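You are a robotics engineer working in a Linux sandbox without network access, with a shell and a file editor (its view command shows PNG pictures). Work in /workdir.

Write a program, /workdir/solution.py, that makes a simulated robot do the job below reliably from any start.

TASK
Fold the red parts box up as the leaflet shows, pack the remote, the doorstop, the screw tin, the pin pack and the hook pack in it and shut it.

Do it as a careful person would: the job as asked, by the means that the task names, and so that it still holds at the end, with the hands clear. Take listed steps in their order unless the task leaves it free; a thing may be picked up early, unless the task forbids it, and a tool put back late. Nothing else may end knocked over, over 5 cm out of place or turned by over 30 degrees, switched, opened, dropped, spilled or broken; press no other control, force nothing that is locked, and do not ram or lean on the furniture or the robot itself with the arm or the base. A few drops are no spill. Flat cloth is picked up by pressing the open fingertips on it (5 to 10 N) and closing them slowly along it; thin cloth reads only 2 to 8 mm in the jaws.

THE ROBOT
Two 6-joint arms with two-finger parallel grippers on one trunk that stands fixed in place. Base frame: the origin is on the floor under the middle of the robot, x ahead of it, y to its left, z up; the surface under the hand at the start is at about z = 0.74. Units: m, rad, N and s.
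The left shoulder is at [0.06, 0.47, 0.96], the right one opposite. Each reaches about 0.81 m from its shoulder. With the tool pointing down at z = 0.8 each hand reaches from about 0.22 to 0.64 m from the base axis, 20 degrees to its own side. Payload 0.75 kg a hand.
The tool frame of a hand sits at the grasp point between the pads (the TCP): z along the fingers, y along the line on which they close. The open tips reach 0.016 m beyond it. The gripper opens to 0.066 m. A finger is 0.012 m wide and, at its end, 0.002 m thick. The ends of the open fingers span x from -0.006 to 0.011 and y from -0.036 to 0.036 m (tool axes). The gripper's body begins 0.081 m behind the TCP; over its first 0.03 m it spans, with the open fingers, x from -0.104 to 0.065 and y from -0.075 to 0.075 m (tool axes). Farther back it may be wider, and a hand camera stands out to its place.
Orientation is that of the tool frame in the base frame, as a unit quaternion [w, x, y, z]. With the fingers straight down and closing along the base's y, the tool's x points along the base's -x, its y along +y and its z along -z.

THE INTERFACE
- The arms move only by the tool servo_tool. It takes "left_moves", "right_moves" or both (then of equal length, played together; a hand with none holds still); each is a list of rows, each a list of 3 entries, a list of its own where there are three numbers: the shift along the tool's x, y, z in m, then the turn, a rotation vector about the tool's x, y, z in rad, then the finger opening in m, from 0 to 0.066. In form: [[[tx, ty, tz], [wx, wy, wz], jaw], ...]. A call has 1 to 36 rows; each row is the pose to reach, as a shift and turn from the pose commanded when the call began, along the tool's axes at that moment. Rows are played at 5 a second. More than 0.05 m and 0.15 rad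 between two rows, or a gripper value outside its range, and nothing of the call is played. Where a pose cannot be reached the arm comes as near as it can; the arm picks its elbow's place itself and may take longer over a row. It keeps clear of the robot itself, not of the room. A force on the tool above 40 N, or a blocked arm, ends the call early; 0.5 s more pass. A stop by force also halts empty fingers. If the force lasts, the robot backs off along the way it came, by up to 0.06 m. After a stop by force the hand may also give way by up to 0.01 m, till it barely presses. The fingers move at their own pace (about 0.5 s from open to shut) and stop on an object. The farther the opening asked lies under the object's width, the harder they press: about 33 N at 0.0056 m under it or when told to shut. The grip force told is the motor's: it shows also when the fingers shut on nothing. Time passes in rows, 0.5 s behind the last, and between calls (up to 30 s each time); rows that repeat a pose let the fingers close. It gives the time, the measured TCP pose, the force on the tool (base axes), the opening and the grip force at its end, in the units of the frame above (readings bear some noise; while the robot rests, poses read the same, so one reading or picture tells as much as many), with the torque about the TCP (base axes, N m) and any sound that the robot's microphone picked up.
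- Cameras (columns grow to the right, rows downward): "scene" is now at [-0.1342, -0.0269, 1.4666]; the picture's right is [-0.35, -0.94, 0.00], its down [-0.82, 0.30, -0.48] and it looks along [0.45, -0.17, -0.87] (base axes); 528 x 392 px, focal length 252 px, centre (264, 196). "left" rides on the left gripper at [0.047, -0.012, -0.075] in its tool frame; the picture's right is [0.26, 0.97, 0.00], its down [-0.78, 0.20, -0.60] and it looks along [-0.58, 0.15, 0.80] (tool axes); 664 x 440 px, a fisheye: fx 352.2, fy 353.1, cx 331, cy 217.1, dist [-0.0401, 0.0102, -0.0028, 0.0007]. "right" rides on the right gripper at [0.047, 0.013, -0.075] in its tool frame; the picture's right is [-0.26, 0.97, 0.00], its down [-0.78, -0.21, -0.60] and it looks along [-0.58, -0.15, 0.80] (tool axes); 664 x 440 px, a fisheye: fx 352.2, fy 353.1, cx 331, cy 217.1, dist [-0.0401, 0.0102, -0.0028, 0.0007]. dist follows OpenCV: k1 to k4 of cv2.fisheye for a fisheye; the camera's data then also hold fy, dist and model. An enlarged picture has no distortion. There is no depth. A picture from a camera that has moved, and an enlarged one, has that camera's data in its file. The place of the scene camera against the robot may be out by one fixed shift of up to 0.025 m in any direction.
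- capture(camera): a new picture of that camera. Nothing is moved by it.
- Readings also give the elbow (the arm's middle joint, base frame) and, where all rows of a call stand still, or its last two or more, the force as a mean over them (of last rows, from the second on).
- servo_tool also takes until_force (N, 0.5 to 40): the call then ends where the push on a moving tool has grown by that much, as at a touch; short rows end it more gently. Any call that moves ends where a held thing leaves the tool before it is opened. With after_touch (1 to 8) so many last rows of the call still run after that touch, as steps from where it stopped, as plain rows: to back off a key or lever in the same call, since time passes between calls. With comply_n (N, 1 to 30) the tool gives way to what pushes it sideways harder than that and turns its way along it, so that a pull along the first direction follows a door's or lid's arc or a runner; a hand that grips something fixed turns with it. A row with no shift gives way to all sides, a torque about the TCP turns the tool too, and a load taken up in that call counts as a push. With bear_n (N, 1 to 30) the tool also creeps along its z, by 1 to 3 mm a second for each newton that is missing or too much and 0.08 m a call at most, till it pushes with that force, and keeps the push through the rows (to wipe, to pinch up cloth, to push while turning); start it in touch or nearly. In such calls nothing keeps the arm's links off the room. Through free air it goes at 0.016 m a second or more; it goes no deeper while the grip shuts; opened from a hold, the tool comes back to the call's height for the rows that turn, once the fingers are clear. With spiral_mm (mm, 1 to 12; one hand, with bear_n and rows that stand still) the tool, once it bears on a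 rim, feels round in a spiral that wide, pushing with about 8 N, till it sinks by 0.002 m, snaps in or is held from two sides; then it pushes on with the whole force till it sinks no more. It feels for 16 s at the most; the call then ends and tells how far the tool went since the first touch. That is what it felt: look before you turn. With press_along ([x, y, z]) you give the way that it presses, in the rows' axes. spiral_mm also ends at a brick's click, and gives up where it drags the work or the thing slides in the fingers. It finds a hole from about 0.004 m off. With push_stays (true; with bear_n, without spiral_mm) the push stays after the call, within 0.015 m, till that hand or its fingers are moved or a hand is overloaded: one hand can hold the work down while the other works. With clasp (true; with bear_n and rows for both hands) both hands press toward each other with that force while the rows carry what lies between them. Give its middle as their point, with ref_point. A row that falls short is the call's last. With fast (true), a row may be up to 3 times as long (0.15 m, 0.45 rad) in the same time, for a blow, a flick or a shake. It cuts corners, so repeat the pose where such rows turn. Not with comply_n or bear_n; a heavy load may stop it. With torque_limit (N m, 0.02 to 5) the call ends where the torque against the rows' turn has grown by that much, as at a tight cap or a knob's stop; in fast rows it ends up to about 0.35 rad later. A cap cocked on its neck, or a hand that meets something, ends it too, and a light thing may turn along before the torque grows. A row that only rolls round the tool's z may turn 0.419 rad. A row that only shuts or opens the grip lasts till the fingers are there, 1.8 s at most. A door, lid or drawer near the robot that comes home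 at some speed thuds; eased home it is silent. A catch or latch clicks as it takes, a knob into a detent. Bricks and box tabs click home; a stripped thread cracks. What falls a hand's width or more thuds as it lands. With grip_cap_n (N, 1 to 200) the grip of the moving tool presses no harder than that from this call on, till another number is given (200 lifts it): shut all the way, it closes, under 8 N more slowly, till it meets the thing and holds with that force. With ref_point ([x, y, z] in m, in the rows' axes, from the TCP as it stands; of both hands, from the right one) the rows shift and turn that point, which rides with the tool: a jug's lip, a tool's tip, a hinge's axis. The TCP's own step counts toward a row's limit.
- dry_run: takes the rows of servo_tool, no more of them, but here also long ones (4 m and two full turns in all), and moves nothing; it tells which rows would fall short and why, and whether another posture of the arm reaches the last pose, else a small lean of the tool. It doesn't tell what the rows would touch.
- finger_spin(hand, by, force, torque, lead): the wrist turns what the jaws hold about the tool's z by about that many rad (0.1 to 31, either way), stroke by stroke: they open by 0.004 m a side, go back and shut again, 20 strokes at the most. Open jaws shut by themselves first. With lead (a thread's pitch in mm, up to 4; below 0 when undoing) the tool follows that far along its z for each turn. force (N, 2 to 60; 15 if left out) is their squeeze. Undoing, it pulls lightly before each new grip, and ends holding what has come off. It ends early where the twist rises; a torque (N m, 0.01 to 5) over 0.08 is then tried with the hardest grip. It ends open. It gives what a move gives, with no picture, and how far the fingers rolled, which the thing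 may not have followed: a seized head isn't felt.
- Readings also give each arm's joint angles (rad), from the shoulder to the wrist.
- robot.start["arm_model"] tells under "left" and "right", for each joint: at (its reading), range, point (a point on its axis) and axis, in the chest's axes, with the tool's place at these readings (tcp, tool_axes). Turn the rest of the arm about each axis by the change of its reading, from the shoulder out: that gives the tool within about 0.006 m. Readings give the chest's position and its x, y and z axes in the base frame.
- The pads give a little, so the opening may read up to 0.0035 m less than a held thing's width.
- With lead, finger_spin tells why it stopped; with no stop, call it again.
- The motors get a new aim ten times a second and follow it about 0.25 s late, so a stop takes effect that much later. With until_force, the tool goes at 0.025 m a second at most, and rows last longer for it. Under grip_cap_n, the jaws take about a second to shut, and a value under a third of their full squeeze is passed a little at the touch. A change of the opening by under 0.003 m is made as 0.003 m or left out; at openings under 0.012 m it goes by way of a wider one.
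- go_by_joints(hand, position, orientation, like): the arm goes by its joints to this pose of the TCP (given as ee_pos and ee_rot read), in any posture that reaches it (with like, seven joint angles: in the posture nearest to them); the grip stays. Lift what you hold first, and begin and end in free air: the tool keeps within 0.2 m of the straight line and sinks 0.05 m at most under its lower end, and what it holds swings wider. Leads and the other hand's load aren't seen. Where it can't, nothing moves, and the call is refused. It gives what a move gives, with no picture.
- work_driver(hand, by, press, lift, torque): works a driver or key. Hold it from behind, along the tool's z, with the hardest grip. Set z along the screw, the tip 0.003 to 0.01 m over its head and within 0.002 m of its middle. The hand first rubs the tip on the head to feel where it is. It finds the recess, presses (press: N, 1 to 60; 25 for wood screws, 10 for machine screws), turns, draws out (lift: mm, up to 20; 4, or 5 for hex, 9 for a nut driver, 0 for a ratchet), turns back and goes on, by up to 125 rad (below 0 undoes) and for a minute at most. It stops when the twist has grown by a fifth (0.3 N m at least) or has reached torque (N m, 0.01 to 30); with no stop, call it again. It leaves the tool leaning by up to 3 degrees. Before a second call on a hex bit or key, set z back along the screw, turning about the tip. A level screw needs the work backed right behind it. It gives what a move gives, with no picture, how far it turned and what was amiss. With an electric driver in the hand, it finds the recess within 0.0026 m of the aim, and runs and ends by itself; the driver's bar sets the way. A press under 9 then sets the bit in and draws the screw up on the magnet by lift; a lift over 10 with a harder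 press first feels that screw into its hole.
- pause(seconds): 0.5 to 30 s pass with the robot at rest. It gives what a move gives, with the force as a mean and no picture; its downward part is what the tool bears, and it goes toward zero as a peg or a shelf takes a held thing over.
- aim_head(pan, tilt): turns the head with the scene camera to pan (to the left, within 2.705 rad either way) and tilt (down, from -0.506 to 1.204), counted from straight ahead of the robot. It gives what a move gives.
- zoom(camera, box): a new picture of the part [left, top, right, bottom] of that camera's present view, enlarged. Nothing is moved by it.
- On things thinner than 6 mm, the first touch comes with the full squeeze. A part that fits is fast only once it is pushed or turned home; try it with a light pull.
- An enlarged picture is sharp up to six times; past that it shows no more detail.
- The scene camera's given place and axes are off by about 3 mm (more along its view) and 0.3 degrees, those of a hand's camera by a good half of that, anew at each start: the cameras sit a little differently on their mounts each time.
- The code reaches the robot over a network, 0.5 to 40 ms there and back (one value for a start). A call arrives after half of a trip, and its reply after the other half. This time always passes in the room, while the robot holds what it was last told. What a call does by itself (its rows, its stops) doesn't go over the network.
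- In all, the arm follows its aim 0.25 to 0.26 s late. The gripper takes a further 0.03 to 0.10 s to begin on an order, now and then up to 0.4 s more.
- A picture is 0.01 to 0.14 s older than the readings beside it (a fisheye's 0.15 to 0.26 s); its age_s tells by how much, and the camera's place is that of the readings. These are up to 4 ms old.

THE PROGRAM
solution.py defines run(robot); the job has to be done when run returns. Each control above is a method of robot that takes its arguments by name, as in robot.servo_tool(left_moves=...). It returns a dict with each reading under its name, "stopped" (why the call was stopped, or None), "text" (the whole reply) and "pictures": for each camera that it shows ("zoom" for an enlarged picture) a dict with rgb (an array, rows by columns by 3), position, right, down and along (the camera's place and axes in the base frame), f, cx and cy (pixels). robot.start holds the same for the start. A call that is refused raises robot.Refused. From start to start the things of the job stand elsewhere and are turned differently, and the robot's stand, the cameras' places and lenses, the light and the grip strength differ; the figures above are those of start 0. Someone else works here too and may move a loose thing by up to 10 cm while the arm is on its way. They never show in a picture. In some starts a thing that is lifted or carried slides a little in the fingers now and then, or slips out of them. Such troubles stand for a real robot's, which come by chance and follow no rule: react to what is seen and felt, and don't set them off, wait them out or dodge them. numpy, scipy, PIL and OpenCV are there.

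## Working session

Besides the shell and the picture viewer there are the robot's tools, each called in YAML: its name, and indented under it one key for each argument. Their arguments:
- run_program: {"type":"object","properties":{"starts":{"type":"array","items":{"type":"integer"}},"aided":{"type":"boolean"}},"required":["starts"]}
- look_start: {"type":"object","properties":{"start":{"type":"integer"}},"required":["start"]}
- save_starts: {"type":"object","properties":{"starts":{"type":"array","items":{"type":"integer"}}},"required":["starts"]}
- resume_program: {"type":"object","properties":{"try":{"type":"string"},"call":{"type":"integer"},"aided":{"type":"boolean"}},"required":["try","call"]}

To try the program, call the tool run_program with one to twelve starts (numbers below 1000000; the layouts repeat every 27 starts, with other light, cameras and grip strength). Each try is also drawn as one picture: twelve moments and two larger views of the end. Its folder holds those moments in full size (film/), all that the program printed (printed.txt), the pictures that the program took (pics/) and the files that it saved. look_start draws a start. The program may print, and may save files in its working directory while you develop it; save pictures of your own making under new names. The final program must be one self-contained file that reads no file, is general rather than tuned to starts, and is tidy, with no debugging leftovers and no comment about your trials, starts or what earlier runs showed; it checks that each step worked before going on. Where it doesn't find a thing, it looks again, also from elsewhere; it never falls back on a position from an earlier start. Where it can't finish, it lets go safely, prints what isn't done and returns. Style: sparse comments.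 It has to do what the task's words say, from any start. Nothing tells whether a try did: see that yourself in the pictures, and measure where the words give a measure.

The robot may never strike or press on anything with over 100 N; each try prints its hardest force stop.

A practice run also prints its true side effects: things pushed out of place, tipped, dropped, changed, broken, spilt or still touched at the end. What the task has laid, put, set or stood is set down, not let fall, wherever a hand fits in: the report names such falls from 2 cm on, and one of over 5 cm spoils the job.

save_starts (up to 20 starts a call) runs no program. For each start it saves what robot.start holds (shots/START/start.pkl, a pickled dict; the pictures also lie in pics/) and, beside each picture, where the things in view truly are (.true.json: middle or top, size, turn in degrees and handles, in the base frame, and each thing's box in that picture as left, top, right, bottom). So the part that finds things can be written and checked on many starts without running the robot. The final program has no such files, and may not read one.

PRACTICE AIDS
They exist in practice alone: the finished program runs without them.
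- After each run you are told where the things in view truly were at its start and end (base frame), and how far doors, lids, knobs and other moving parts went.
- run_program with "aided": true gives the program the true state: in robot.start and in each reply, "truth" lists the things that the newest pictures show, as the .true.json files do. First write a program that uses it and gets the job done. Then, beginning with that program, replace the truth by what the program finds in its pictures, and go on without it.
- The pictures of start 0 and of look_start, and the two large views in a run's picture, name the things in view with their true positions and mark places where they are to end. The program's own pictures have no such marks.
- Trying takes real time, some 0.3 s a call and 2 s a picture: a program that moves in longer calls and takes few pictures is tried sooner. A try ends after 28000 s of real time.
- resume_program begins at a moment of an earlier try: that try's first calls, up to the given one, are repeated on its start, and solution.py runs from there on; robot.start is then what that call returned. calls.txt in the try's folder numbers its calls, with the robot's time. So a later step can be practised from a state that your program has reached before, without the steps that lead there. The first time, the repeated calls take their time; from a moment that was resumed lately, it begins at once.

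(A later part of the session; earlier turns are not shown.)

run_program:
  starts: [0,6,7]
  aided: true

```text
start 0: the program ran to its end; ended at 851 s after 430 calls; force stops 4, the hardest at 40 N; side effects: none; picture: runs/069_start0/film.png
truly, at the start (base frame, m): red parts box middle [0.371, -0.194, 0.741], turned 179.0 degrees; remote middle [0.322, 0.057, 0.749], turned 100.0 degrees; red parts box inside top [0.371, -0.196, 0.743], turned 179.0 degrees; doorstop middle [0.388, 0.147, 0.751], turned 12.0 degrees; screw tin middle [0.625, 0.1, 0.75], turned -81.0 degrees; pin pack middle [0.607, -0.073, 0.75], turned 15.0 degrees; hook pack middle [0.515, 0.073, 0.75], turned 151.0 degrees; top hub middle [0.33, 0.24, 0.756], turned 90.0 degrees; new brake middle [0.44, 0.24, 0.756], turned 90.0 degrees; red parts box inner wall middle [0.372, -0.017, 0.741], turned to -0.0 degrees (shut 90.0, open 0.0); narrow film roll middle [0.54, 0.24, 0.79], turned 90.0 degrees; red parts box wall top middle [0.372, -0.046, 0.741], turned to -0.0 degrees (shut 90.0, open 0.0); tension knob middle [0.33, 0.33, 0.752], turned 90.0 degrees; red parts box right side middle [0.242, -0.193, 0.741], turned to 0.0 degrees (shut 90.0, open 0.0); red parts box front wall middle [0.372, -0.076, 0.741], turned to -0.0 degrees (shut 90.0, open 0.0); red parts box right front ear middle [0.244, -0.076, 0.741], turned to -0.0 degrees (shut 90.0, open 0.0)
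truly, at the end (base frame, m): red parts box middle [0.482, -0.44, 0.742], turned 180.0 degrees; remote middle [0.322, 0.057, 0.749], turned 100.0 degrees; red parts box inside top [0.482, -0.442, 0.743], turned 180.0 degrees; doorstop middle [0.388, 0.147, 0.751], turned 12.0 degrees; screw tin middle [0.625, 0.1, 0.75], turned -81.0 degrees; pin pack middle [0.607, -0.073, 0.75], turned 15.0 degrees; hook pack middle [0.515, 0.073, 0.75], turned 151.0 degrees; red parts box right back ear middle [0.407, -0.528, 0.77], turned to 89.1 degrees (shut 90.0, open 0.0); worn brake middle [0.33, 0.425, 0.756], turned 90.0 degrees; red parts box right lid wing middle [0.362, -0.674, 0.742], turned to 0.8 degrees (shut 90.0, open 0.0); tension knob middle [0.33, 0.33, 0.752], turned 90.0 degrees; red parts box right side middle [0.379, -0.439, 0.768], turned to 86.1 degrees (shut 90.0, open 0.0); top hub middle [0.33, 0.24, 0.756], turned 90.0 degrees; red parts box lid middle [0.48, -0.672, 0.741], turned to -0.1 degrees (shut 90.0, open 0.0); red parts box back wall middle [0.481, -0.559, 0.742], turned to -0.0 degrees (shut 90.0, open 0.0); film dispenser stand middle [0.455, 0.375, 0.817], turned -90.0 degrees
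truly, parts that move: red parts box inner wall turns from 90 (shut) to 0 (open) degrees: -0 at the start, -0 to 152 on the way, 100.3 at the end; red parts box wall top turns from 90 (shut) to 0 (open) degrees: -0 at the start, -0.1 to 61.3 on the way, 38.5 at the end; red parts box right side turns from 90 (shut) to 0 (open) degrees: 0 at the start, 0 to 144.3 on the way, 86.1 at the end; red parts box front wall turns from 90 (shut) to 0 (open) degrees: -0 at the start, -2 to 91.8 on the way, 86.4 at the end; red parts box right front ear turns from 90 (shut) to 0 (open) degrees: -0 at the start, -22.2 to 150.5 on the way, 89.3 at the end; red parts box back wall turns from 90 (shut) to 0 (open) degrees: -0 at the start, -0.8 to 0.2 on the way, -0 at the end; red parts box right back ear turns from 90 (shut) to 0 (open) degrees: 0 at the start, -22.2 to 155.7 on the way, 89.1 at the end; red parts box lid flap turns from 90 (shut) to 0 (open) degrees: 0 at the start, 0 to 0 on the way, 0 at the end
nbe=90 far=81 ffe=86 fbe=88 | T [0.391, -0.285, 0.742] 0/0 nbe=90
CHECKPOINT front call 391
flip 1 0
   locate 0.93 [ 0.381 -0.279] 0.9  | T [0.391, -0.285, 0.742] 0/0 far=83 fbe=89 ffe=86 front=40 inner=89 near=84 nbe=90 nfe=86 top=2
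touch                  anchor [  0.1 -23.3   2. ] rot [-0.4  0.1 -0.1] Fz 23.8 w 0.0656 0.0 | [0.391, -0.285, 0.741] 0/0 far=83 fbe=89 ffe=86 front=40 inner=89 near=84 nfe=86 top=2
want 87/32/0.0458      anchor [  0.2 -24.    2.4] rot [-0.5 -0.2  0.4] Fz 18.2 w 0.0445 0.1 | [0.391, -0.285, 0.741] 0/0 far=83 fbe=89 ffe=102 front=92 inner=89 near=84 nfe=104 top=4
STOP 406 servo_tool stopped in row 8 (right hand): the held thing left the tool; the commanded pose is now the measured one
   locate 0.82 [ 0.409 -0.154] -1.7 near=85 nbe=86 far=80 fbe=88 | T [0.415, -0.159, 0.75] -1/2 far=88 fbe=89 ffe=90 front=90 inner=121 near=88 nbe=90 nfe=90 top=57
15       t=826 l tip [-80.7  -2.7  59.7] off [-0.7  0.3  1.8] rot [-0.1 -0.2 -0.1] F [ 2.9 -6.4 23.5] w 0.002 0.1
[0.417, -0.161, 0.75] -1/5 far=88 fbe=89 ffe=90 front=90 inner=119 near=88 nbe=90 nfe=90 top=60
22       t=827 l tip [-80.9  -2.9  59.3] off [-0.9  0.1  1.4] rot [-0.1 -0.2  0. ] F [-0.2  1.3 28.5] w 0.0017 0.1
[0.417, -0.161, 0.75] -2/5 far=88 fbe=89 ffe=90 front=90 inner=119 near=88 nbe=90 nfe=90 top=61
STOP 416 servo_tool stopped in row 4 (left hand): the force on the tool passed its limit at 40 N (the readings are from after the stop); the commanded pose is now the measured one
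15       t=836 l tip [-79.9  -0.4  59.5] off [0.1 0.6 1.6] rot [ 0.2 -0.3 -0.1] F [ 2.9 -7.6 22.5] w 0.0017 0.0
[0.416, -0.162, 0.749] -2/4 far=88 fbe=89 ffe=90 front=90 inner=119 near=88 nbe=90 nfe=90 top=61
22       t=838 l tip [-80.2  -0.5  59.2] off [-0.2  0.5  1.3] rot [ 0.1 -0.3  0.1] F [-2.4  4.6 26.4] w 0.0014 0.0
[0.416, -0.162, 0.749] -2/4 far=88 fbe=89 ffe=90 front=90 inner=118 near=88 nbe=90 nfe=90 top=61
28       t=839 l tip [-80.3  -0.6  58.7] off [-0.3  0.4  0.8] rot [ 0.1 -0.3  0.1] F [ 0.6 -1.8 31.7] w 0.001 0.1
[0.416, -0.162, 0.749] -2/4 far=88 fbe=89 ffe=90 front=90 inner=118 near=88 nbe=90 nfe=90 top=61
STOP 423 servo_tool stopped in row 5 (left hand): the force on the tool passed its limit at 40 N (the readings are from after the stop); the commanded pose is now the measured one
Given up: row 1 steps farther than a row can; nothing moved. Not done: lock the front wall, fold the wings and the flap, pack the things, shut the lid.
NOTE 430 heard: thud ['heard', 'stops so far']

start 6: the program ran to its end; ended at 151 s after 108 calls; force stops 0; side effects: none; picture: runs/069_start6/film.png
truly, at the start (base frame, m): red parts box middle [0.394, -0.233, 0.741], turned 178.0 degrees; remote middle [0.376, 0.029, 0.749], turned -72.0 degrees; red parts box inside top [0.394, -0.235, 0.743], turned 178.0 degrees; doorstop middle [0.314, 0.13, 0.751], turned -163.0 degrees; screw tin middle [0.523, -0.004, 0.75], turned -79.0 degrees; pin pack middle [0.577, 0.129, 0.75], turned -131.0 degrees; hook pack middle [0.461, 0.136, 0.75], turned 111.0 degrees; red parts box front wall middle [0.397, -0.115, 0.741], turned to -0.0 degrees (shut 90.0, open 0.0); top hub middle [0.33, 0.24, 0.756], turned 90.0 degrees; new brake middle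 [0.44, 0.24, 0.756], turned 90.0 degrees; red parts box wall top middle [0.398, -0.085, 0.741], turned to -0.0 degrees (shut 90.0, open 0.0); narrow film roll middle [0.54, 0.24, 0.79], turned 90.0 degrees; red parts box right side middle [0.266, -0.23, 0.741], turned to 0.0 degrees (shut 90.0, open 0.0); red parts box inner wall middle [0.399, -0.056, 0.741], turned to -0.0 degrees (shut 90.0, open 0.0); red parts box right front ear middle [0.269, -0.112, 0.741], turned to -0.0 degrees (shut 90.0, open 0.0); red parts box left side middle [0.522, -0.237, 0.741], turned to 0.0 degrees (shut 90.0, open 0.0)
truly, at the end (base frame, m): red parts box middle [0.406, -0.23, 0.742], turned 178.0 degrees; remote middle [0.376, 0.029, 0.749], turned -72.0 degrees; red parts box inside top [0.406, -0.232, 0.743], turned 178.0 degrees; doorstop middle [0.314, 0.13, 0.751], turned -163.0 degrees; screw tin middle [0.523, -0.004, 0.75], turned -79.0 degrees; pin pack middle [0.577, 0.129, 0.75], turned -131.0 degrees; hook pack middle [0.461, 0.136, 0.75], turned 111.0 degrees; worn brake middle [0.33, 0.425, 0.756], turned 90.0 degrees; red parts box lid flap middle [0.392, -0.57, 0.742], turned to 0.0 degrees (shut 90.0, open 0.0); tension knob middle [0.33, 0.33, 0.752], turned 90.0 degrees; red parts box right lid wing middle [0.279, -0.46, 0.742], turned to 0.0 degrees (shut 90.0, open 0.0); red parts box lid middle [0.397, -0.461, 0.741], turned to 0.0 degrees (shut 90.0, open 0.0); top hub middle [0.33, 0.24, 0.756], turned 90.0 degrees; film dispenser stand middle [0.455, 0.375, 0.817], turned -90.0 degrees; red parts box right back ear middle [0.286, -0.343, 0.764], turned to 0.0 degrees (shut 90.0, open 0.0); red parts box left lid wing middle [0.514, -0.47, 0.742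], turned to 0.0 degrees (shut 90.0, open 0.0)
truly, parts that move: red parts box front wall turns from 90 (shut) to 0 (open) degrees: -0 at the start, -0 to 0.1 on the way, 0 at the end; red parts box wall top turns from 90 (shut) to 0 (open) degrees: -0 at the start, -0 to -0 on the way, -0 at the end; red parts box right side turns from 90 (shut) to 0 (open) degrees: 0 at the start, 0 to 113.2 on the way, 58.5 at the end; red parts box inner wall turns from 90 (shut) to 0 (open) degrees: -0 at the start, -0 to -0 on the way, -0 at the end; red parts box right front ear turns from 90 (shut) to 0 (open) degrees: -0 at the start, -0 to -0 on the way, 0 at the end; red parts box left side turns from 90 (shut) to 0 (open) degrees: 0 at the start, 0 to 0 on the way, 0 at the end; red parts box left front ear turns from 90 (shut) to 0 (open) degrees: -0 at the start, -0 to -0 on the way, -0 at the end; red parts box back wall turns from 90 (shut) to 0 (open) degrees: -0 at the start, -0 to 0.1 on the way, -0 at the end
te 0.99 [ 0.403 -0.239] -2.7 near=8 | T [0.4, -0.232, 0.742] -2/0 
STEP the near is not up 1 t=85
flip 1 0
   locate 0.97 [ 0.403 -0.239] -2.7  | T [0.4, -0.232, 0.742] -2/0 near=9
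touch                  anchor [-1.8 -7.7  1.6] rot [-0.   0.4 -0.1] Fz 31.4 w 0.0643 0.0 | [0.4, -0.232, 0.741] -2/0 near=9
pinch -1.0 8 0.0599    anchor [-1.3 -7.4  1.8] rot [ 0.3  0.4 -0.2] Fz 24.7 w 0.058 11.0 | [0.4, -0.232, 0.741] -2/0 near=9
want 52/36/0.0552      anchor [-0.2 -4.   2.8] rot [0.  0.3 0.5] Fz 20.7 w 0.0492 3.6 | [0.404, -0.232, 0.741] -3/0 near=44
pinch -1.0 21 0.0559   anchor [-1.1 -8.3  1.8] rot [0.  0.1 0.1] Fz 21.6 w 0.049 8.0 | [0.407, -0.232, 0.741] -3/0 near=18
want 66/36/0.0493      anchor [-1.1 -8.7  2.4] rot [-0.4 -0.   0.2] Fz 20.0 w 0.0473 8.0 | [0.408, -0.232, 0.741] -3/0 near=55
pinch -1.0 29 0.0521   anchor [-1.7 -9.1  1.6] rot [-0.   0.1 -0.3] Fz 18.1 w 0.0457 7.3 | [0.409, -0.232, 0.741] -3/0 near=24
want 75/36/0.0444      anchor [ -1.5 -10.4   2.2] rot [-0.4 -0.1  0.1] Fz 23.3 w 0.0445 7.4 | [0.409, -0.232, 0.741] -3/0 near=62
pinch -1.0 30 0.0516   anchor [ -1.6 -11.4   1.9] rot [-0.5 -0.2 -0.2] Fz 21.1 w 0.0435 7.1 | [0.411, -0.232, 0.741] -3/0 near=30
want 115/40/0.0147     anchor [ -1.6 -13.2   2. ] rot [-0.9  0.2 -0.5] Fz 19.6 w 0.0115 0.1 | [0.41, -0.232, 0.741] -3/0 near=113
left                   anchor [  1.   -9.9 118.8] rot [-0.2 -0.  -0. ] Fz -6.3 w 0.0453 0.1 | [0.41, -0.23, 0.742] -3/0 near=60
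   locate 0.83 [ 0.413 -0.237] -3.3 near=65 | T [0.41, -0.23, 0.742] -3/0 
STEP the near is not up 2 t=128
STEP the box is not in place 0 t=128
   locate 0.65 [ 0.417 -0.238] -4.1  | T [0.41, -0.23, 0.742] -3/0 near=60
   locate 0.77 [ 0.416 -0.238] -3.9  | T [0.41, -0.23, 0.742] -3/0 near=60
   stopped: the box has moved
   locate 0.99 [ 0.413 -0.237] -3.4 near=136 | T [0.41, -0.23, 0.742] -3/0 
STEP the box is not in place 1 t=134
   locate 0.99 [ 0.413 -0.237] -3.4  | T [0.41, -0.23, 0.742] -3/0 near=60
   locate 0.99 [ 0.409 -0.237] -3.0 near=194 | T [0.406, -0.23, 0.742] -2/0 
STEP the box is not in place 2 t=150
   stopped: a place is out of reach
   locate 0.99 [ 0.409 -0.237] -3.0 near=202 | T [0.406, -0.23, 0.742] -2/0 
STEP the box is not in place 3 t=150
   stopped: a place is out of reach
   locate 0.99 [ 0.409 -0.237] -3.0 near=202 | T [0.406, -0.23, 0.742] -2/0 
Given up: the box is not in place. Not done: fold the sides up, fold the ears in, lock the front wall, fold the wings and the flap, pack the things, shut the lid.

start 7: the program ran to its end; ended at 1379 s after 786 calls; force stops 3, the hardest at 44 N; side effects: none; picture: runs/069_start7/film.png
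truly, at the start (base frame, m): red parts box middle [0.433, -0.193, 0.741], turned 151.0 degrees; remote middle [0.595, 0.131, 0.749], turned -15.0 degrees; red parts box inside top [0.432, -0.195, 0.743], turned 151.0 degrees; doorstop middle [0.311, 0.135, 0.751], turned 155.0 degrees; screw tin middle [0.62, 0.257, 0.75], turned 70.0 degrees; pin pack middle [0.4, 0.256, 0.75], turned -98.0 degrees; hook pack middle [0.494, 0.098, 0.75], turned -113.0 degrees; red parts box right side middle [0.32, -0.131, 0.741], turned to 0.0 degrees (shut 90.0, open 0.0); red parts box right front ear middle [0.377, -0.029, 0.741], turned to -0.0 degrees (shut 90.0, open 0.0); red parts box front wall middle [0.49, -0.09, 0.741], turned to -0.0 degrees (shut 90.0, open 0.0); red parts box right back ear middle [0.264, -0.234, 0.741], turned to 0.0 degrees (shut 90.0, open 0.0); red parts box wall top middle [0.504, -0.064, 0.741], turned to -0.0 degrees (shut 90.0, open 0.0); red parts box inner wall middle [0.518, -0.038, 0.741], turned to -0.0 degrees (shut 90.0, open 0.0); red parts box back wall middle [0.375, -0.297, 0.741], turned to -0.0 degrees (shut 90.0, open 0.0); top hub middle [0.33, 0.34, 0.756], turned 90.0 degrees; new brake middle [0.44, 0.34, 0.756], turned 90.0 degrees
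truly, at the end (base frame, m): red parts box middle [0.395, -0.173, 0.741], turned -180.0 degrees; remote middle [0.452, -0.17, 0.752], turned 1.0 degrees; red parts box inside top [0.395, -0.174, 0.743], turned -180.0 degrees; doorstop middle [0.396, -0.15, 0.754], turned 90.0 degrees; screw tin middle [0.395, -0.226, 0.753], turned -54.0 degrees; pin pack middle [0.341, -0.138, 0.753], turned 180.0 degrees; hook pack middle [0.435, -0.026, 0.75], turned -131.0 degrees; tension knob middle [0.33, 0.43, 0.752], turned 90.0 degrees; top hub middle [0.33, 0.34, 0.756], turned 90.0 degrees; red parts box lid flap middle [0.396, -0.5, 0.762], turned to 64.8 degrees (shut 90.0, open 0.0); worn brake middle [0.33, 0.525, 0.756], turned 90.0 degrees; red parts box right lid wing middle [0.299, -0.408, 0.762], turned to 91.4 degrees (shut 90.0, open 0.0); new brake middle [0.44, 0.34, 0.756], turned 90.0 degrees; film dispenser stand middle [0.455, 0.475, 0.817], turned -90.0 degrees; red parts box lid middle [0.396, -0.404, 0.741], turned to 0.0 degrees (shut 90.0, open 0.0); red parts box left lid wing middle [0.492, -0.407, 0.762], turned to 90.9 degrees (shut 90.0, open 0.0)
truly, parts that move: red parts box right side turns from 90 (shut) to 0 (open) degrees: 0 at the start, 0 to 140.7 on the way, 88.6 at the end; red parts box right front ear turns from 90 (shut) to 0 (open) degrees: -0 at the start, -12.6 to 151.1 on the way, 89.6 at the end; red parts box front wall turns from 90 (shut) to 0 (open) degrees: -0 at the start, -2.8 to 90.6 on the way, 89.6 at the end; red parts box right back ear turns from 90 (shut) to 0 (open) degrees: 0 at the start, -12.6 to 156.9 on the way, 89.8 at the end; red parts box wall top turns from 90 (shut) to 0 (open) degrees: -0 at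 the start, -0.2 to 80.6 on the way, 78.3 at the end; red parts box inner wall turns from 90 (shut) to 0 (open) degrees: -0 at the start, -0 to 154.8 on the way, 100.8 at the end; red parts box back wall turns from 90 (shut) to 0 (open) degrees: -0 at the start, -0.6 to 1.1 on the way, -0 at the end; red parts box lid flap turns from 90 (shut) to 0 (open) degrees: 0 at the start, 0 to 113.8 on the way, 64.8 at the end
ip     t=1302 l tip [390.1 251.3 742.2] off [-3.5 -0.3 -1.8] rot [ 0.4  0.3 -0.4] F [ 3.3 -3.9  4.3] w 0.0394 7.9
set      t=1310 l tip [326.   14.2 743.3] off [-0.7  1.9  0.3] rot [ 0.4  0.1 -0.2] F [-1.6  3.2  3.4] w 0.0394 8.3
   TRUE pin pack [0.335, 0.013, 0.752] -125.0 0
   locate 0.89 [ 0.393 -0.178] -0.3 near=88 nbe=90 far=88 fbe=89 | T [0.396, -0.172, 0.741] 0/0 fw=91 flap=65 nw=91
   found remote 0.94 (array([ 0.45 , -0.175,  0.743]), 90)
   found doorstop 1.0 (array([ 0.394, -0.156,  0.743]), 89)
   found screw tin 1.0 (array([ 0.392, -0.23 ,  0.743]), -6)
   found pin pack 0.5 None
   found hook pack 0.97 (array([0.492, 0.095, 0.74 ]), 158)
   relay cost 0.5 jaw 0.066
PLAN hook pack left
   hand sees hook pack 1.0 [-0.5 -1.   0. ] -0.8 z [ 0.16 -0.06 -0.98]
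down     t=1329 l tip [486.2  93.7 742.9] off [-2.3 -1.  -0.8] rot [-0.1  0.5 -0.4] F [-1.4 -0.1  2.7] w 0.0659 0.0
grip     t=1333 l tip [486.8  95.5 741.7] off [-1.7  0.8 -2. ] rot [ 0.2  0.5 -0.2] F [ 2.9 -1.7  3. ] w 0.0417 6.3
set      t=1340 l tip [428.2 -25.3 741.3] off [ 0.7  2.5 -1.4] rot [ 0.7 -0.1  0.1] F [ 1.7 -2.5  3.1] w 0.0417 7.5
   TRUE hook pack [0.435, -0.026, 0.751] -131.0 1
   locate 0.89 [ 0.393 -0.178] -0.3 near=88 nbe=90 far=88 fbe=89 | T [0.396, -0.172, 0.741] 0/0 fw=91 flap=65 nw=91
   found remote 0.92 (array([ 0.45 , -0.174,  0.743]), 91)
   found doorstop 1.0 (array([ 0.394, -0.156,  0.743]), 89)
   found screw tin 1.0 (array([ 0.392, -0.23 ,  0.743]), -6)
   found pin pack 0.54 (array([0.319, 0.008, 0.743]), 147)
   found hook pack 0.58 None
PLAN pin pack right
   hand sees pin pack 0.94 [13.5  1.   0. ] -0.5 z [ 0.  0. -1.]
down     t=1358 r tip [330.    9.1 745.4] off [ 0.8 -2.1 -1.6] rot [-0.3  0.1  0. ] F [1.1 2.7 0.4] w 0.0659 0.0
grip     t=1363 r tip [329.7   9.3 743.3] off [ 0.5 -1.9 -3.7] rot [-0.1 -0.1 -0. ] F [4.  5.9 0.4] w 0.0394 7.8
set      t=1371 r tip [ 338.5 -139.   745.7] off [ 0.3  0.3 -0.3] rot [ 0.1 -0.1  0.6] F [-0.1  0.3  3.1] w 0.0394 7.9
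   TRUE pin pack [0.342, -0.138, 0.754] 179.0 1
   locate 0.89 [ 0.392 -0.178] -0.1 near=88 nbe=90 far=88 fbe=89 | T [0.395, -0.173, 0.741] 0/0 fw=91 flap=65 nw=91
   found remote 0.92 (array([ 0.449, -0.175,  0.743]), 91)
   found doorstop 0.89 (array([ 0.393, -0.156,  0.743]), 90)
   found screw tin 1.0 (array([ 0.391, -0.23 ,  0.743]), -6)
   found pin pack 0.95 (array([ 0.339, -0.142,  0.743]), 89)
   found hook pack 0.58 None
Given up: not found: hook pack. Not done: pack the things, shut the lid.
```

```bash
cd /workdir && python3 sumry.py 069_start0 069_start7; tail -42 runs/069_start0/trace.txt | cut -c1-230
```

```text
===== 069_start0

CK survey call 58 
61s far/up#0 0.96 [STOP 81 servo_tool stopped in row 1 (right hand): the force on the tool passed its limit a] [stopped in row 1 (right hand): the force on the tool passed ] 0.96 
124s far/up#1 0.93 0.95 
159s far/up#2 
159s box/in place#0 0.94 0.98 0.98 0.95 
199s near/up#0 0.97 [reach] [reach] [reach] [reach] [reach] [the edge slipped] 0.96 
218s near/up#1 0.97 [reach] [reach] [reach] [the edge slipped] 0.96 
240s near/up#2 0.98 [reach] [reach] [reach] [the edge slipped] 0.96 
262s near/up#3 0.98 [reach] [reach] [reach] [the edge slipped] 0.96 
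284s near/up#4 0.97 [the edge slipped] 0.96 
308s near/up#5 0.98 [STOP 212 servo_tool stopped in row 12 (right hand): the force on the tool passed its limit] [stopped in row 12 (right hand): the force on the tool passed] 0.96 
367s near/up#6 
367s box/in place#0 0.96 0.95 0.97 0.95 
424s near/up#7 0.93 0.97 
450s near/up#8 0.95 0.92 
CK raise_sides call 269 
474s box/in place#0 0.92 0.92 
490s near back ear/in#0 0.88 0.93 
521s far back ear/in#0 0.93 
545s far front ear/in#0 0.91 
572s near front ear/in#0 0.92 0.94 
CK fold_ears call 327 
614s inner/up#0 0.95 0.95 
680s inner/up#1 0.96 0.93 
706s front/up#0 0.96 [the edge sticks] 0.94 
CK front call 391 0.93 0.82 far=80(T88) [STOP 416 servo_tool stopped in row 4 (left hand): the force on the tool passed its limit a] [STOP 423 servo_tool stopped in row 5 (left hand): the force on the tool passed its limit a] 
Given up: row 1 steps farther than a row can; nothing moved. Not done: lock the front wall, fold the wings and the flap,
===== 069_start7

CK survey call 58 
59s near/up#0 0.99 0.79 
122s near/up#1 
122s box/in place#0 0.75 0.86 0.81 0.99 
164s far/up#0 0.99 [the edge slipped] 0.99 
185s far/up#1 0.99 [the edge sticks] 0.99 
251s far/up#2 0.99 0.99 
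276s far/up#3 0.99 [STOP 176 servo_tool stopped in row 2 (right hand): the force on the tool passed its limit ] [stopped in row 2 (right hand): the force on the tool passed ] 0.99 
309s far/up#4 
309s box/in place#0 0.93 0.99 0.99 [STOP 197 servo_tool stopped in row 4 (right hand): the force on the tool passed its limit ] [stopped in row 4 (right hand): the force on the tool passed ] 0.99 
336s far/up#5 0.99 0.99 
386s far/up#6 0.99 0.99 
431s far/up#7 
431s box/in place#0 0.99 0.99 0.99 0.97 
CK raise_sides call 269 
473s near back ear/in#0 0.97 0.96 
503s far back ear/in#0 0.97 
528s far front ear/in#0 0.96 
553s near front ear/in#0 0.96 0.96 
CK fold_ears call 317 
595s inner/up#0 0.96 0.97 
664s inner/up#1 0.98 0.95 
685s inner/up#2 
685s box/in place#0 0.95 0.95 0.98 0.94 
727s front/up#0 0.95 0.96 
CK front call 407 0.96 0.93 [STOP 435 servo_tool stopped in row 2 (left hand): the force on the tool passed its limit a] 0.96 
CK lock_front call 440 
871s flap/up#0 
871s box/in place#0 0.87 0.89 0.89 0.91 
932s far wing/up#0 0.91 0.95 
976s far wing/up#1 0.96 0.95 
1002s near wing/up#0 
1002s box/in place#0 0.87 0.97 0.91 0.92 
1067s near wing/up#1 0.89 0.97 
CK fold_lid_edges call 547 
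1090s box/in place#0 0.93 0.9 0.89 
PLAN remote left 0.9 
PLAN remote right 0.89 
PLAN doorstop left 0.89 
PLAN doorstop right 0.89 
PLAN screw tin left 0.89 
PLAN screw tin right 0.89 
PLAN pin pack left 0.89 
PLAN hook pack left 0.89 
PLAN pin pack right 0.89 
Given up: not found: hook pack. Not done: pack the things, shut the lid.
385 t=761 servo r n=5 p=[ 391. -166.  757.] z=[ 0.04 -0.02 -1.  ] w=0.0439 2.6 F=[1.8, 2.8, 19.6] | [0.39, -0.287, 0.742] 0/0 far=83 fbe=89 ffe=86 front=39 inner=89 near=84 nbe=90 nfe=86 top=2
386 t=765 servo r n=16 p=[ 388. -189.  763.] z=[ 0.03  0.55 -0.84] w=0.0377 1.3 F=[-3.1, -3.3, 26.4] | [0.39, -0.287, 0.742] 0/0 far=83 fbe=89 ffe=88 front=82 inner=89 near=84 nbe=90 nfe=88 top=2
387 t=767 servo r n=9 p=[ 392. -156.  757.] z=[ 0.05 -0.01 -1.  ] w=0.066 0.5 F=[-7.5, -5.9, 22.2] | [0.39, -0.288, 0.742] 0/0 far=83 fbe=89 ffe=86 front=40 inner=89 near=84 nbe=90 nfe=87 top=2
388 t=769 servo r n=5 p=[ 392. -153.  758.] z=[ 0.05 -0.02 -1.  ] w=0.066 0.5 F=[-3.0, -4.3, 4.5] | [0.391, -0.286, 0.742] 0/0 far=83 fbe=89 ffe=86 front=40 inner=89 near=84 nbe=90 nfe=87 top=2
389 t=771 servo r n=6 p=[ 391. -149.  874.] z=[ 0.05 -0.01 -1.  ] w=0.066 0.0 F=[0.2, 0.9, -6.0] | [0.391, -0.285, 0.742] 0/0 far=83 fbe=89 ffe=86 front=40 inner=89 near=84 nbe=90 nfe=86 top=2
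390 t=773 go_by r n=0 p=[ 301. -630. 1082.] z=[ 0.02 -0.06 -1.  ] w=0.066 0.0 F=[7.8, -5.0, 3.3] | [0.391, -0.285, 0.742] 0/0 nbe=90
392 t=776 go_by l n=0 p=[ 273. -112.  917.] z=[ 0.27 -0.68 -0.68] w=0.015 0.0 F=[-2.7, 10.7, 1.5] | [0.391, -0.285, 0.742] 0/0 far=83 ffe=86 front=40 inner=89 near=84 nbe=90 nfe=86 top=2
393 t=778 go_by r n=0 p=[ 439. -165.  879.] z=[ 0.05 -0.   -1.  ] w=0.066 0.0 F=[-8.0, -6.4, 0.3] | [0.391, -0.285, 0.742] 0/0 far=83 fbe=89 ffe=86 front=40 inner=89 near=84 nbe=90 nfe=86 top=2
395 t=780 servo r n=7 p=[ 440. -165.  765.] z=[ 0.05 -0.02 -1.  ] w=0.066 0.0 F=[0.8, 1.5, 3.9] | [0.391, -0.285, 0.742] 0/0 far=83 fbe=89 ffe=86 front=40 inner=89 near=84 nbe=90 nfe=86 top=2
396 t=782 servo r n=5 p=[ 439. -175.  757.] z=[ 0.05 -0.02 -1.  ] w=0.0656 0.0 F=[2.8, 4.8, 23.8] | [0.391, -0.285, 0.741] 0/0 far=83 fbe=89 ffe=86 front=40 inner=89 near=84 nfe=86 top=2
397 t=785 servo r n=12 p=[ 437. -204.  765.] z=[ 0.02  0.49 -0.87] w=0.0445 0.1 F=[2.6, 1.9, 18.2] | [0.391, -0.285, 0.741] 0/0 far=83 fbe=89 ffe=102 front=92 inner=89 near=84 nfe=104 top=4
398 t=787 servo l n=9 p=[ 306. -192.  824.] z=[ 0.27 -0.68 -0.68] w=0.0398 0.1 F=[-6.0, 18.6, 2.6] | [0.391, -0.285, 0.741] 0/0 far=82 fbe=89 ffe=102 front=92 inner=89 near=83 nbe=90 nfe=104 top=4
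399 t=788 servo l n=1 p=[ 304. -193.  825.] z=[ 0.26 -0.69 -0.68] w=0.0398 0.0 F=[-6.3, 17.1, 3.5] | [0.391, -0.285, 0.741] 0/0 far=82 fbe=89 ffe=102 front=92 inner=89 near=83 nbe=90 nfe=104 top=4
400 t=789 servo l n=1 p=[ 305. -192.  823.] z=[ 0.26 -0.68 -0.68] w=0.0398 0.1 F=[-2.9, 9.6, 3.0] | [0.391, -0.285, 0.741] 0/0 far=82 fbe=89 ffe=102 front=92 inner=89 near=83 nbe=90 nfe=104 top=4
401 t=791 servo l n=7 p=[ 308. -196.  804.] z=[ 0.27 -0.7  -0.66] w=0.0401 1.3 F=[-4.7, 14.7, 9.5] | [0.391, -0.285, 0.741] 0/0 far=82 fbe=89 ffe=103 front=92 inner=96 near=83 nbe=90 nfe=104 top=5
402 t=795 servo r n=17 p=[ 441. -214.  829.] z=[ 0.05 -0.01 -1.  ] w=0.066 0.1 F=[0.1, 0.4, -5.9] | [0.391, -0.286, 0.741] 1/0 far=83 fbe=89 ffe=101 front=91 inner=100 near=83 nbe=90 nfe=93 top=5
403 t=796 servo r n=5 p=[ 440. -190.  809.] z=[ 0.05 -0.   -1.  ] w=0.066 0.0 F=[1.5, 0.8, 4.6] | [0.391, -0.286, 0.741] 1/0 far=83 fbe=89 ffe=100 front=91 inner=100 near=83 nbe=90 nfe=93 top=5
404 t=798 servo r n=7 p=[ 441. -203.  798.] z=[ 0.06  0.   -1.  ] w=0.0354 0.0 F=[1.1, 1.1, 6.4] | [0.392, -0.288, 0.741] 1/0 far=85 fbe=89 ffe=89 front=88 inner=119 near=85 nbe=90 nfe=89 top=5
405 t=802 servo l n=15 p=[276. -11. 946.] z=[ 0.28 -0.68 -0.68] w=0.0496 0.1 F=[6.1, -11.4, -2.1] | [0.39, -0.287, 0.741] -1/0 far=85 fbe=89 ffe=89 front=89 inner=120 near=85 nfe=89 top=5
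406 t=804 servo r n=28 p=[ 443. -199.  792.] z=[ 0.06  0.   -1.  ] w=0.0272 2.1 F=[1.6, 1.0, 1.0] | [0.393, -0.286, 0.741] 0/0 far=86 fbe=89 ffe=90 front=90 inner=128 near=86 nfe=90 top=11
407 t=809 servo r n=21 p=[ 450. -186.  788.] z=[ 0.08  0.02 -1.  ] w=0.0102 32.4 F=[-4.8, -4.3, 10.1] | [0.399, -0.28, 0.742] 0/0 far=87 fbe=89 ffe=90 front=90 inner=124 near=87 nbe=90 nfe=90 top=49
408 t=814 servo r n=20 p=[465. -65. 800.] z=[ 0.11  0.04 -0.99] w=0.0078 30.3 F=[-11.1, -11.5, 1.2] | [0.415, -0.159, 0.751] -1/2 far=88 fbe=89 ffe=90 front=90 inner=122 near=88 nbe=90 nfe=90 top=58
409 t=815 servo r n=5 p=[465. -66. 800.] z=[ 0.11  0.03 -0.99] w=0.0088 10.1 F=[0.9, 0.9, -1.3] | [0.415, -0.159, 0.75] -1/2 far=88 fbe=89 ffe=90 front=90 inner=121 near=88 nbe=90 nfe=90 top=57
411 t=820 go_by l n=0 p=[329.  26. 896.] z=[ 0.23 -0.11 -0.97] w=0.0496 0.0 F=[-5.7, 11.1, 0.4] | [0.415, -0.159, 0.751] -1/2 far=88 fbe=89 ffe=90 front=90 inner=121 near=88 nbe=90 nfe=90 top=57
412 t=823 servo l n=12 p=[328. -74. 824.] z=[ 0.22 -0.11 -0.97] w=0.0031 0.1 F=[-0.5, 2.1, 4.3] | [0.416, -0.16, 0.75] -1/3 far=88 fbe=89 ffe=90 front=90 inner=121 near=88 nbe=90 nfe=90 top=58
413 t=824 servo l n=1 p=[328. -74. 822.] z=[ 0.22 -0.12 -0.97] w=0.0031 0.1 F=[1.9, -3.3, 4.7] | [0.416, -0.16, 0.75] -1/3 far=88 fbe=89 ffe=90 front=90 inner=121 near=88 nbe=90 nfe=90 top=58
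414 t=826 servo l n=7 p=[327. -73. 817.] z=[ 0.23 -0.12 -0.97] w=0.002 0.1 F=[2.9, -6.4, 23.5] | [0.417, -0.161, 0.75] -1/5 far=88 fbe=89 ffe=90 front=90 inner=119 near=88 nbe=90 nfe=90 top=60
415 t=827 servo l n=5 p=[327. -73. 817.] z=[ 0.23 -0.11 -0.97] w=0.0017 0.1 F=[-0.2, 1.3, 28.5] | [0.417, -0.161, 0.75] -2/5 far=88 fbe=89 ffe=90 front=90 inner=119 near=88 nbe=90 nfe=90 top=61
416 t=829 servo l n=5 p=[327. -73. 818.] z=[ 0.23 -0.11 -0.97] w=0.0014 0.1 F=[-5.9, 15.2, 0.3] | [0.416, -0.161, 0.749] -2/4 far=88 fbe=89 ffe=90 front=90 inner=119 near=88 nbe=90 nfe=90 top=61
417 t=830 servo l n=6 p=[331.  23. 902.] z=[ 0.24 -0.14 -0.96] w=0.0024 0.0 F=[7.8, -13.0, -0.8] | [0.416, -0.161, 0.749] -2/4 far=88 fbe=89 ffe=90 front=90 inner=119 near=88 nbe=90 nfe=90 top=60
418 t=831 go_by l n=0 p=[329.  27. 897.] z=[ 0.23 -0.12 -0.97] w=0.0024 0.0 F=[3.0, -5.0, 1.4] | [0.416, -0.161, 0.749] -2/4 far=88 fbe=89 ffe=90 front=90 inner=119 near=88 nbe=90 nfe=90 top=60
419 t=834 servo l n=12 p=[328. -71. 821.] z=[ 0.22 -0.11 -0.97] w=0.0024 0.0 F=[-3.4, 8.9, 2.9] | [0.416, -0.161, 0.749] -2/4 far=88 fbe=89 ffe=90 front=90 inner=119 near=88 nbe=90 nfe=90 top=60
420 t=836 servo l n=7 p=[328. -71. 817.] z=[ 0.23 -0.11 -0.97] w=0.0017 0.0 F=[2.9, -7.6, 22.5] | [0.416, -0.162, 0.749] -2/4 far=88 fbe=89 ffe=90 front=90 inner=119 near=88 nbe=90 nfe=90 top=61
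421 t=838 servo l n=5 p=[328. -71. 817.] z=[ 0.23 -0.11 -0.97] w=0.0014 0.0 F=[-2.4, 4.6, 26.4] | [0.416, -0.162, 0.749] -2/4 far=88 fbe=89 ffe=90 front=90 inner=118 near=88 nbe=90 nfe=90 top=61
422 t=839 servo l n=5 p=[328. -71. 816.] z=[ 0.23 -0.11 -0.97] w=0.001 0.1 F=[0.6, -1.8, 31.7] | [0.416, -0.162, 0.749] -2/4 far=88 fbe=89 ffe=90 front=90 inner=118 near=88 nbe=90 nfe=90 top=61
423 t=841 servo l n=5 p=[328. -70. 817.] z=[ 0.23 -0.11 -0.97] w=0.0014 0.1 F=[-6.3, 14.1, -0.8] | [0.415, -0.162, 0.747] -2/3 far=88 fbe=89 ffe=90 front=90 inner=119 near=88 nbe=90 nfe=90 top=61
425 t=842 servo l n=3 p=[330. -70. 819.] z=[ 0.23 -0.11 -0.97] w=0.0133 0.1 F=[2.2, -3.2, -4.0] | [0.414, -0.162, 0.747] -2/3 far=88 fbe=89 ffe=90 front=90 inner=119 near=88 nbe=90 nfe=90 top=60
426 t=843 servo l n=4 p=[311. -72. 886.] z=[ 0.23 -0.13 -0.97] w=0.0136 0.1 F=[0.4, -3.4, -5.2] | [0.414, -0.162, 0.747] -2/3 far=88 fbe=89 ffe=90 front=90 inner=119 near=88 nbe=90 nfe=90 top=60
427 t=845 servo r n=4 p=[469. -64. 804.] z=[ 0.12  0.04 -0.99] w=0.0207 1.1 F=[10.9, 11.8, -4.7] | [0.418, -0.153, 0.745] -2/2 far=88 fbe=89 ffe=89 front=88 inner=106 near=88 nbe=90 nfe=89 top=40
428 t=846 servo r n=4 p=[464. -68. 879.] z=[ 0.12  0.04 -0.99] w=0.0207 1.1 F=[2.3, 2.2, -6.3] | [0.417, -0.149, 0.801] -1/12 far=88 fbe=89 ffe=89 front=86 inner=101 near=88 nbe=90 nfe=89 top=39
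429 t=849 go_by l n=0 p=[ 228.  406. 1082.] z=[ 0.04 -0.09 -1.  ] w=0.0136 0.1 F=[5.8, -2.7, 4.6] | [0.416, -0.148, 0.802] -1/12 far=88 fbe=89 ffe=89 front=86 inner=100 near=88 nbe=90 nfe=89 top=38
430 t=851 go_by r n=0 p=[ 301. -630. 1082.] z=[ 0.02 -0.05 -1.  ] w=0.0207 0.2 F=[8.0, -4.2, 2.8] | [0.482, -0.44, 0.742] 0/0 near=86 nbe=89 nw=1
```

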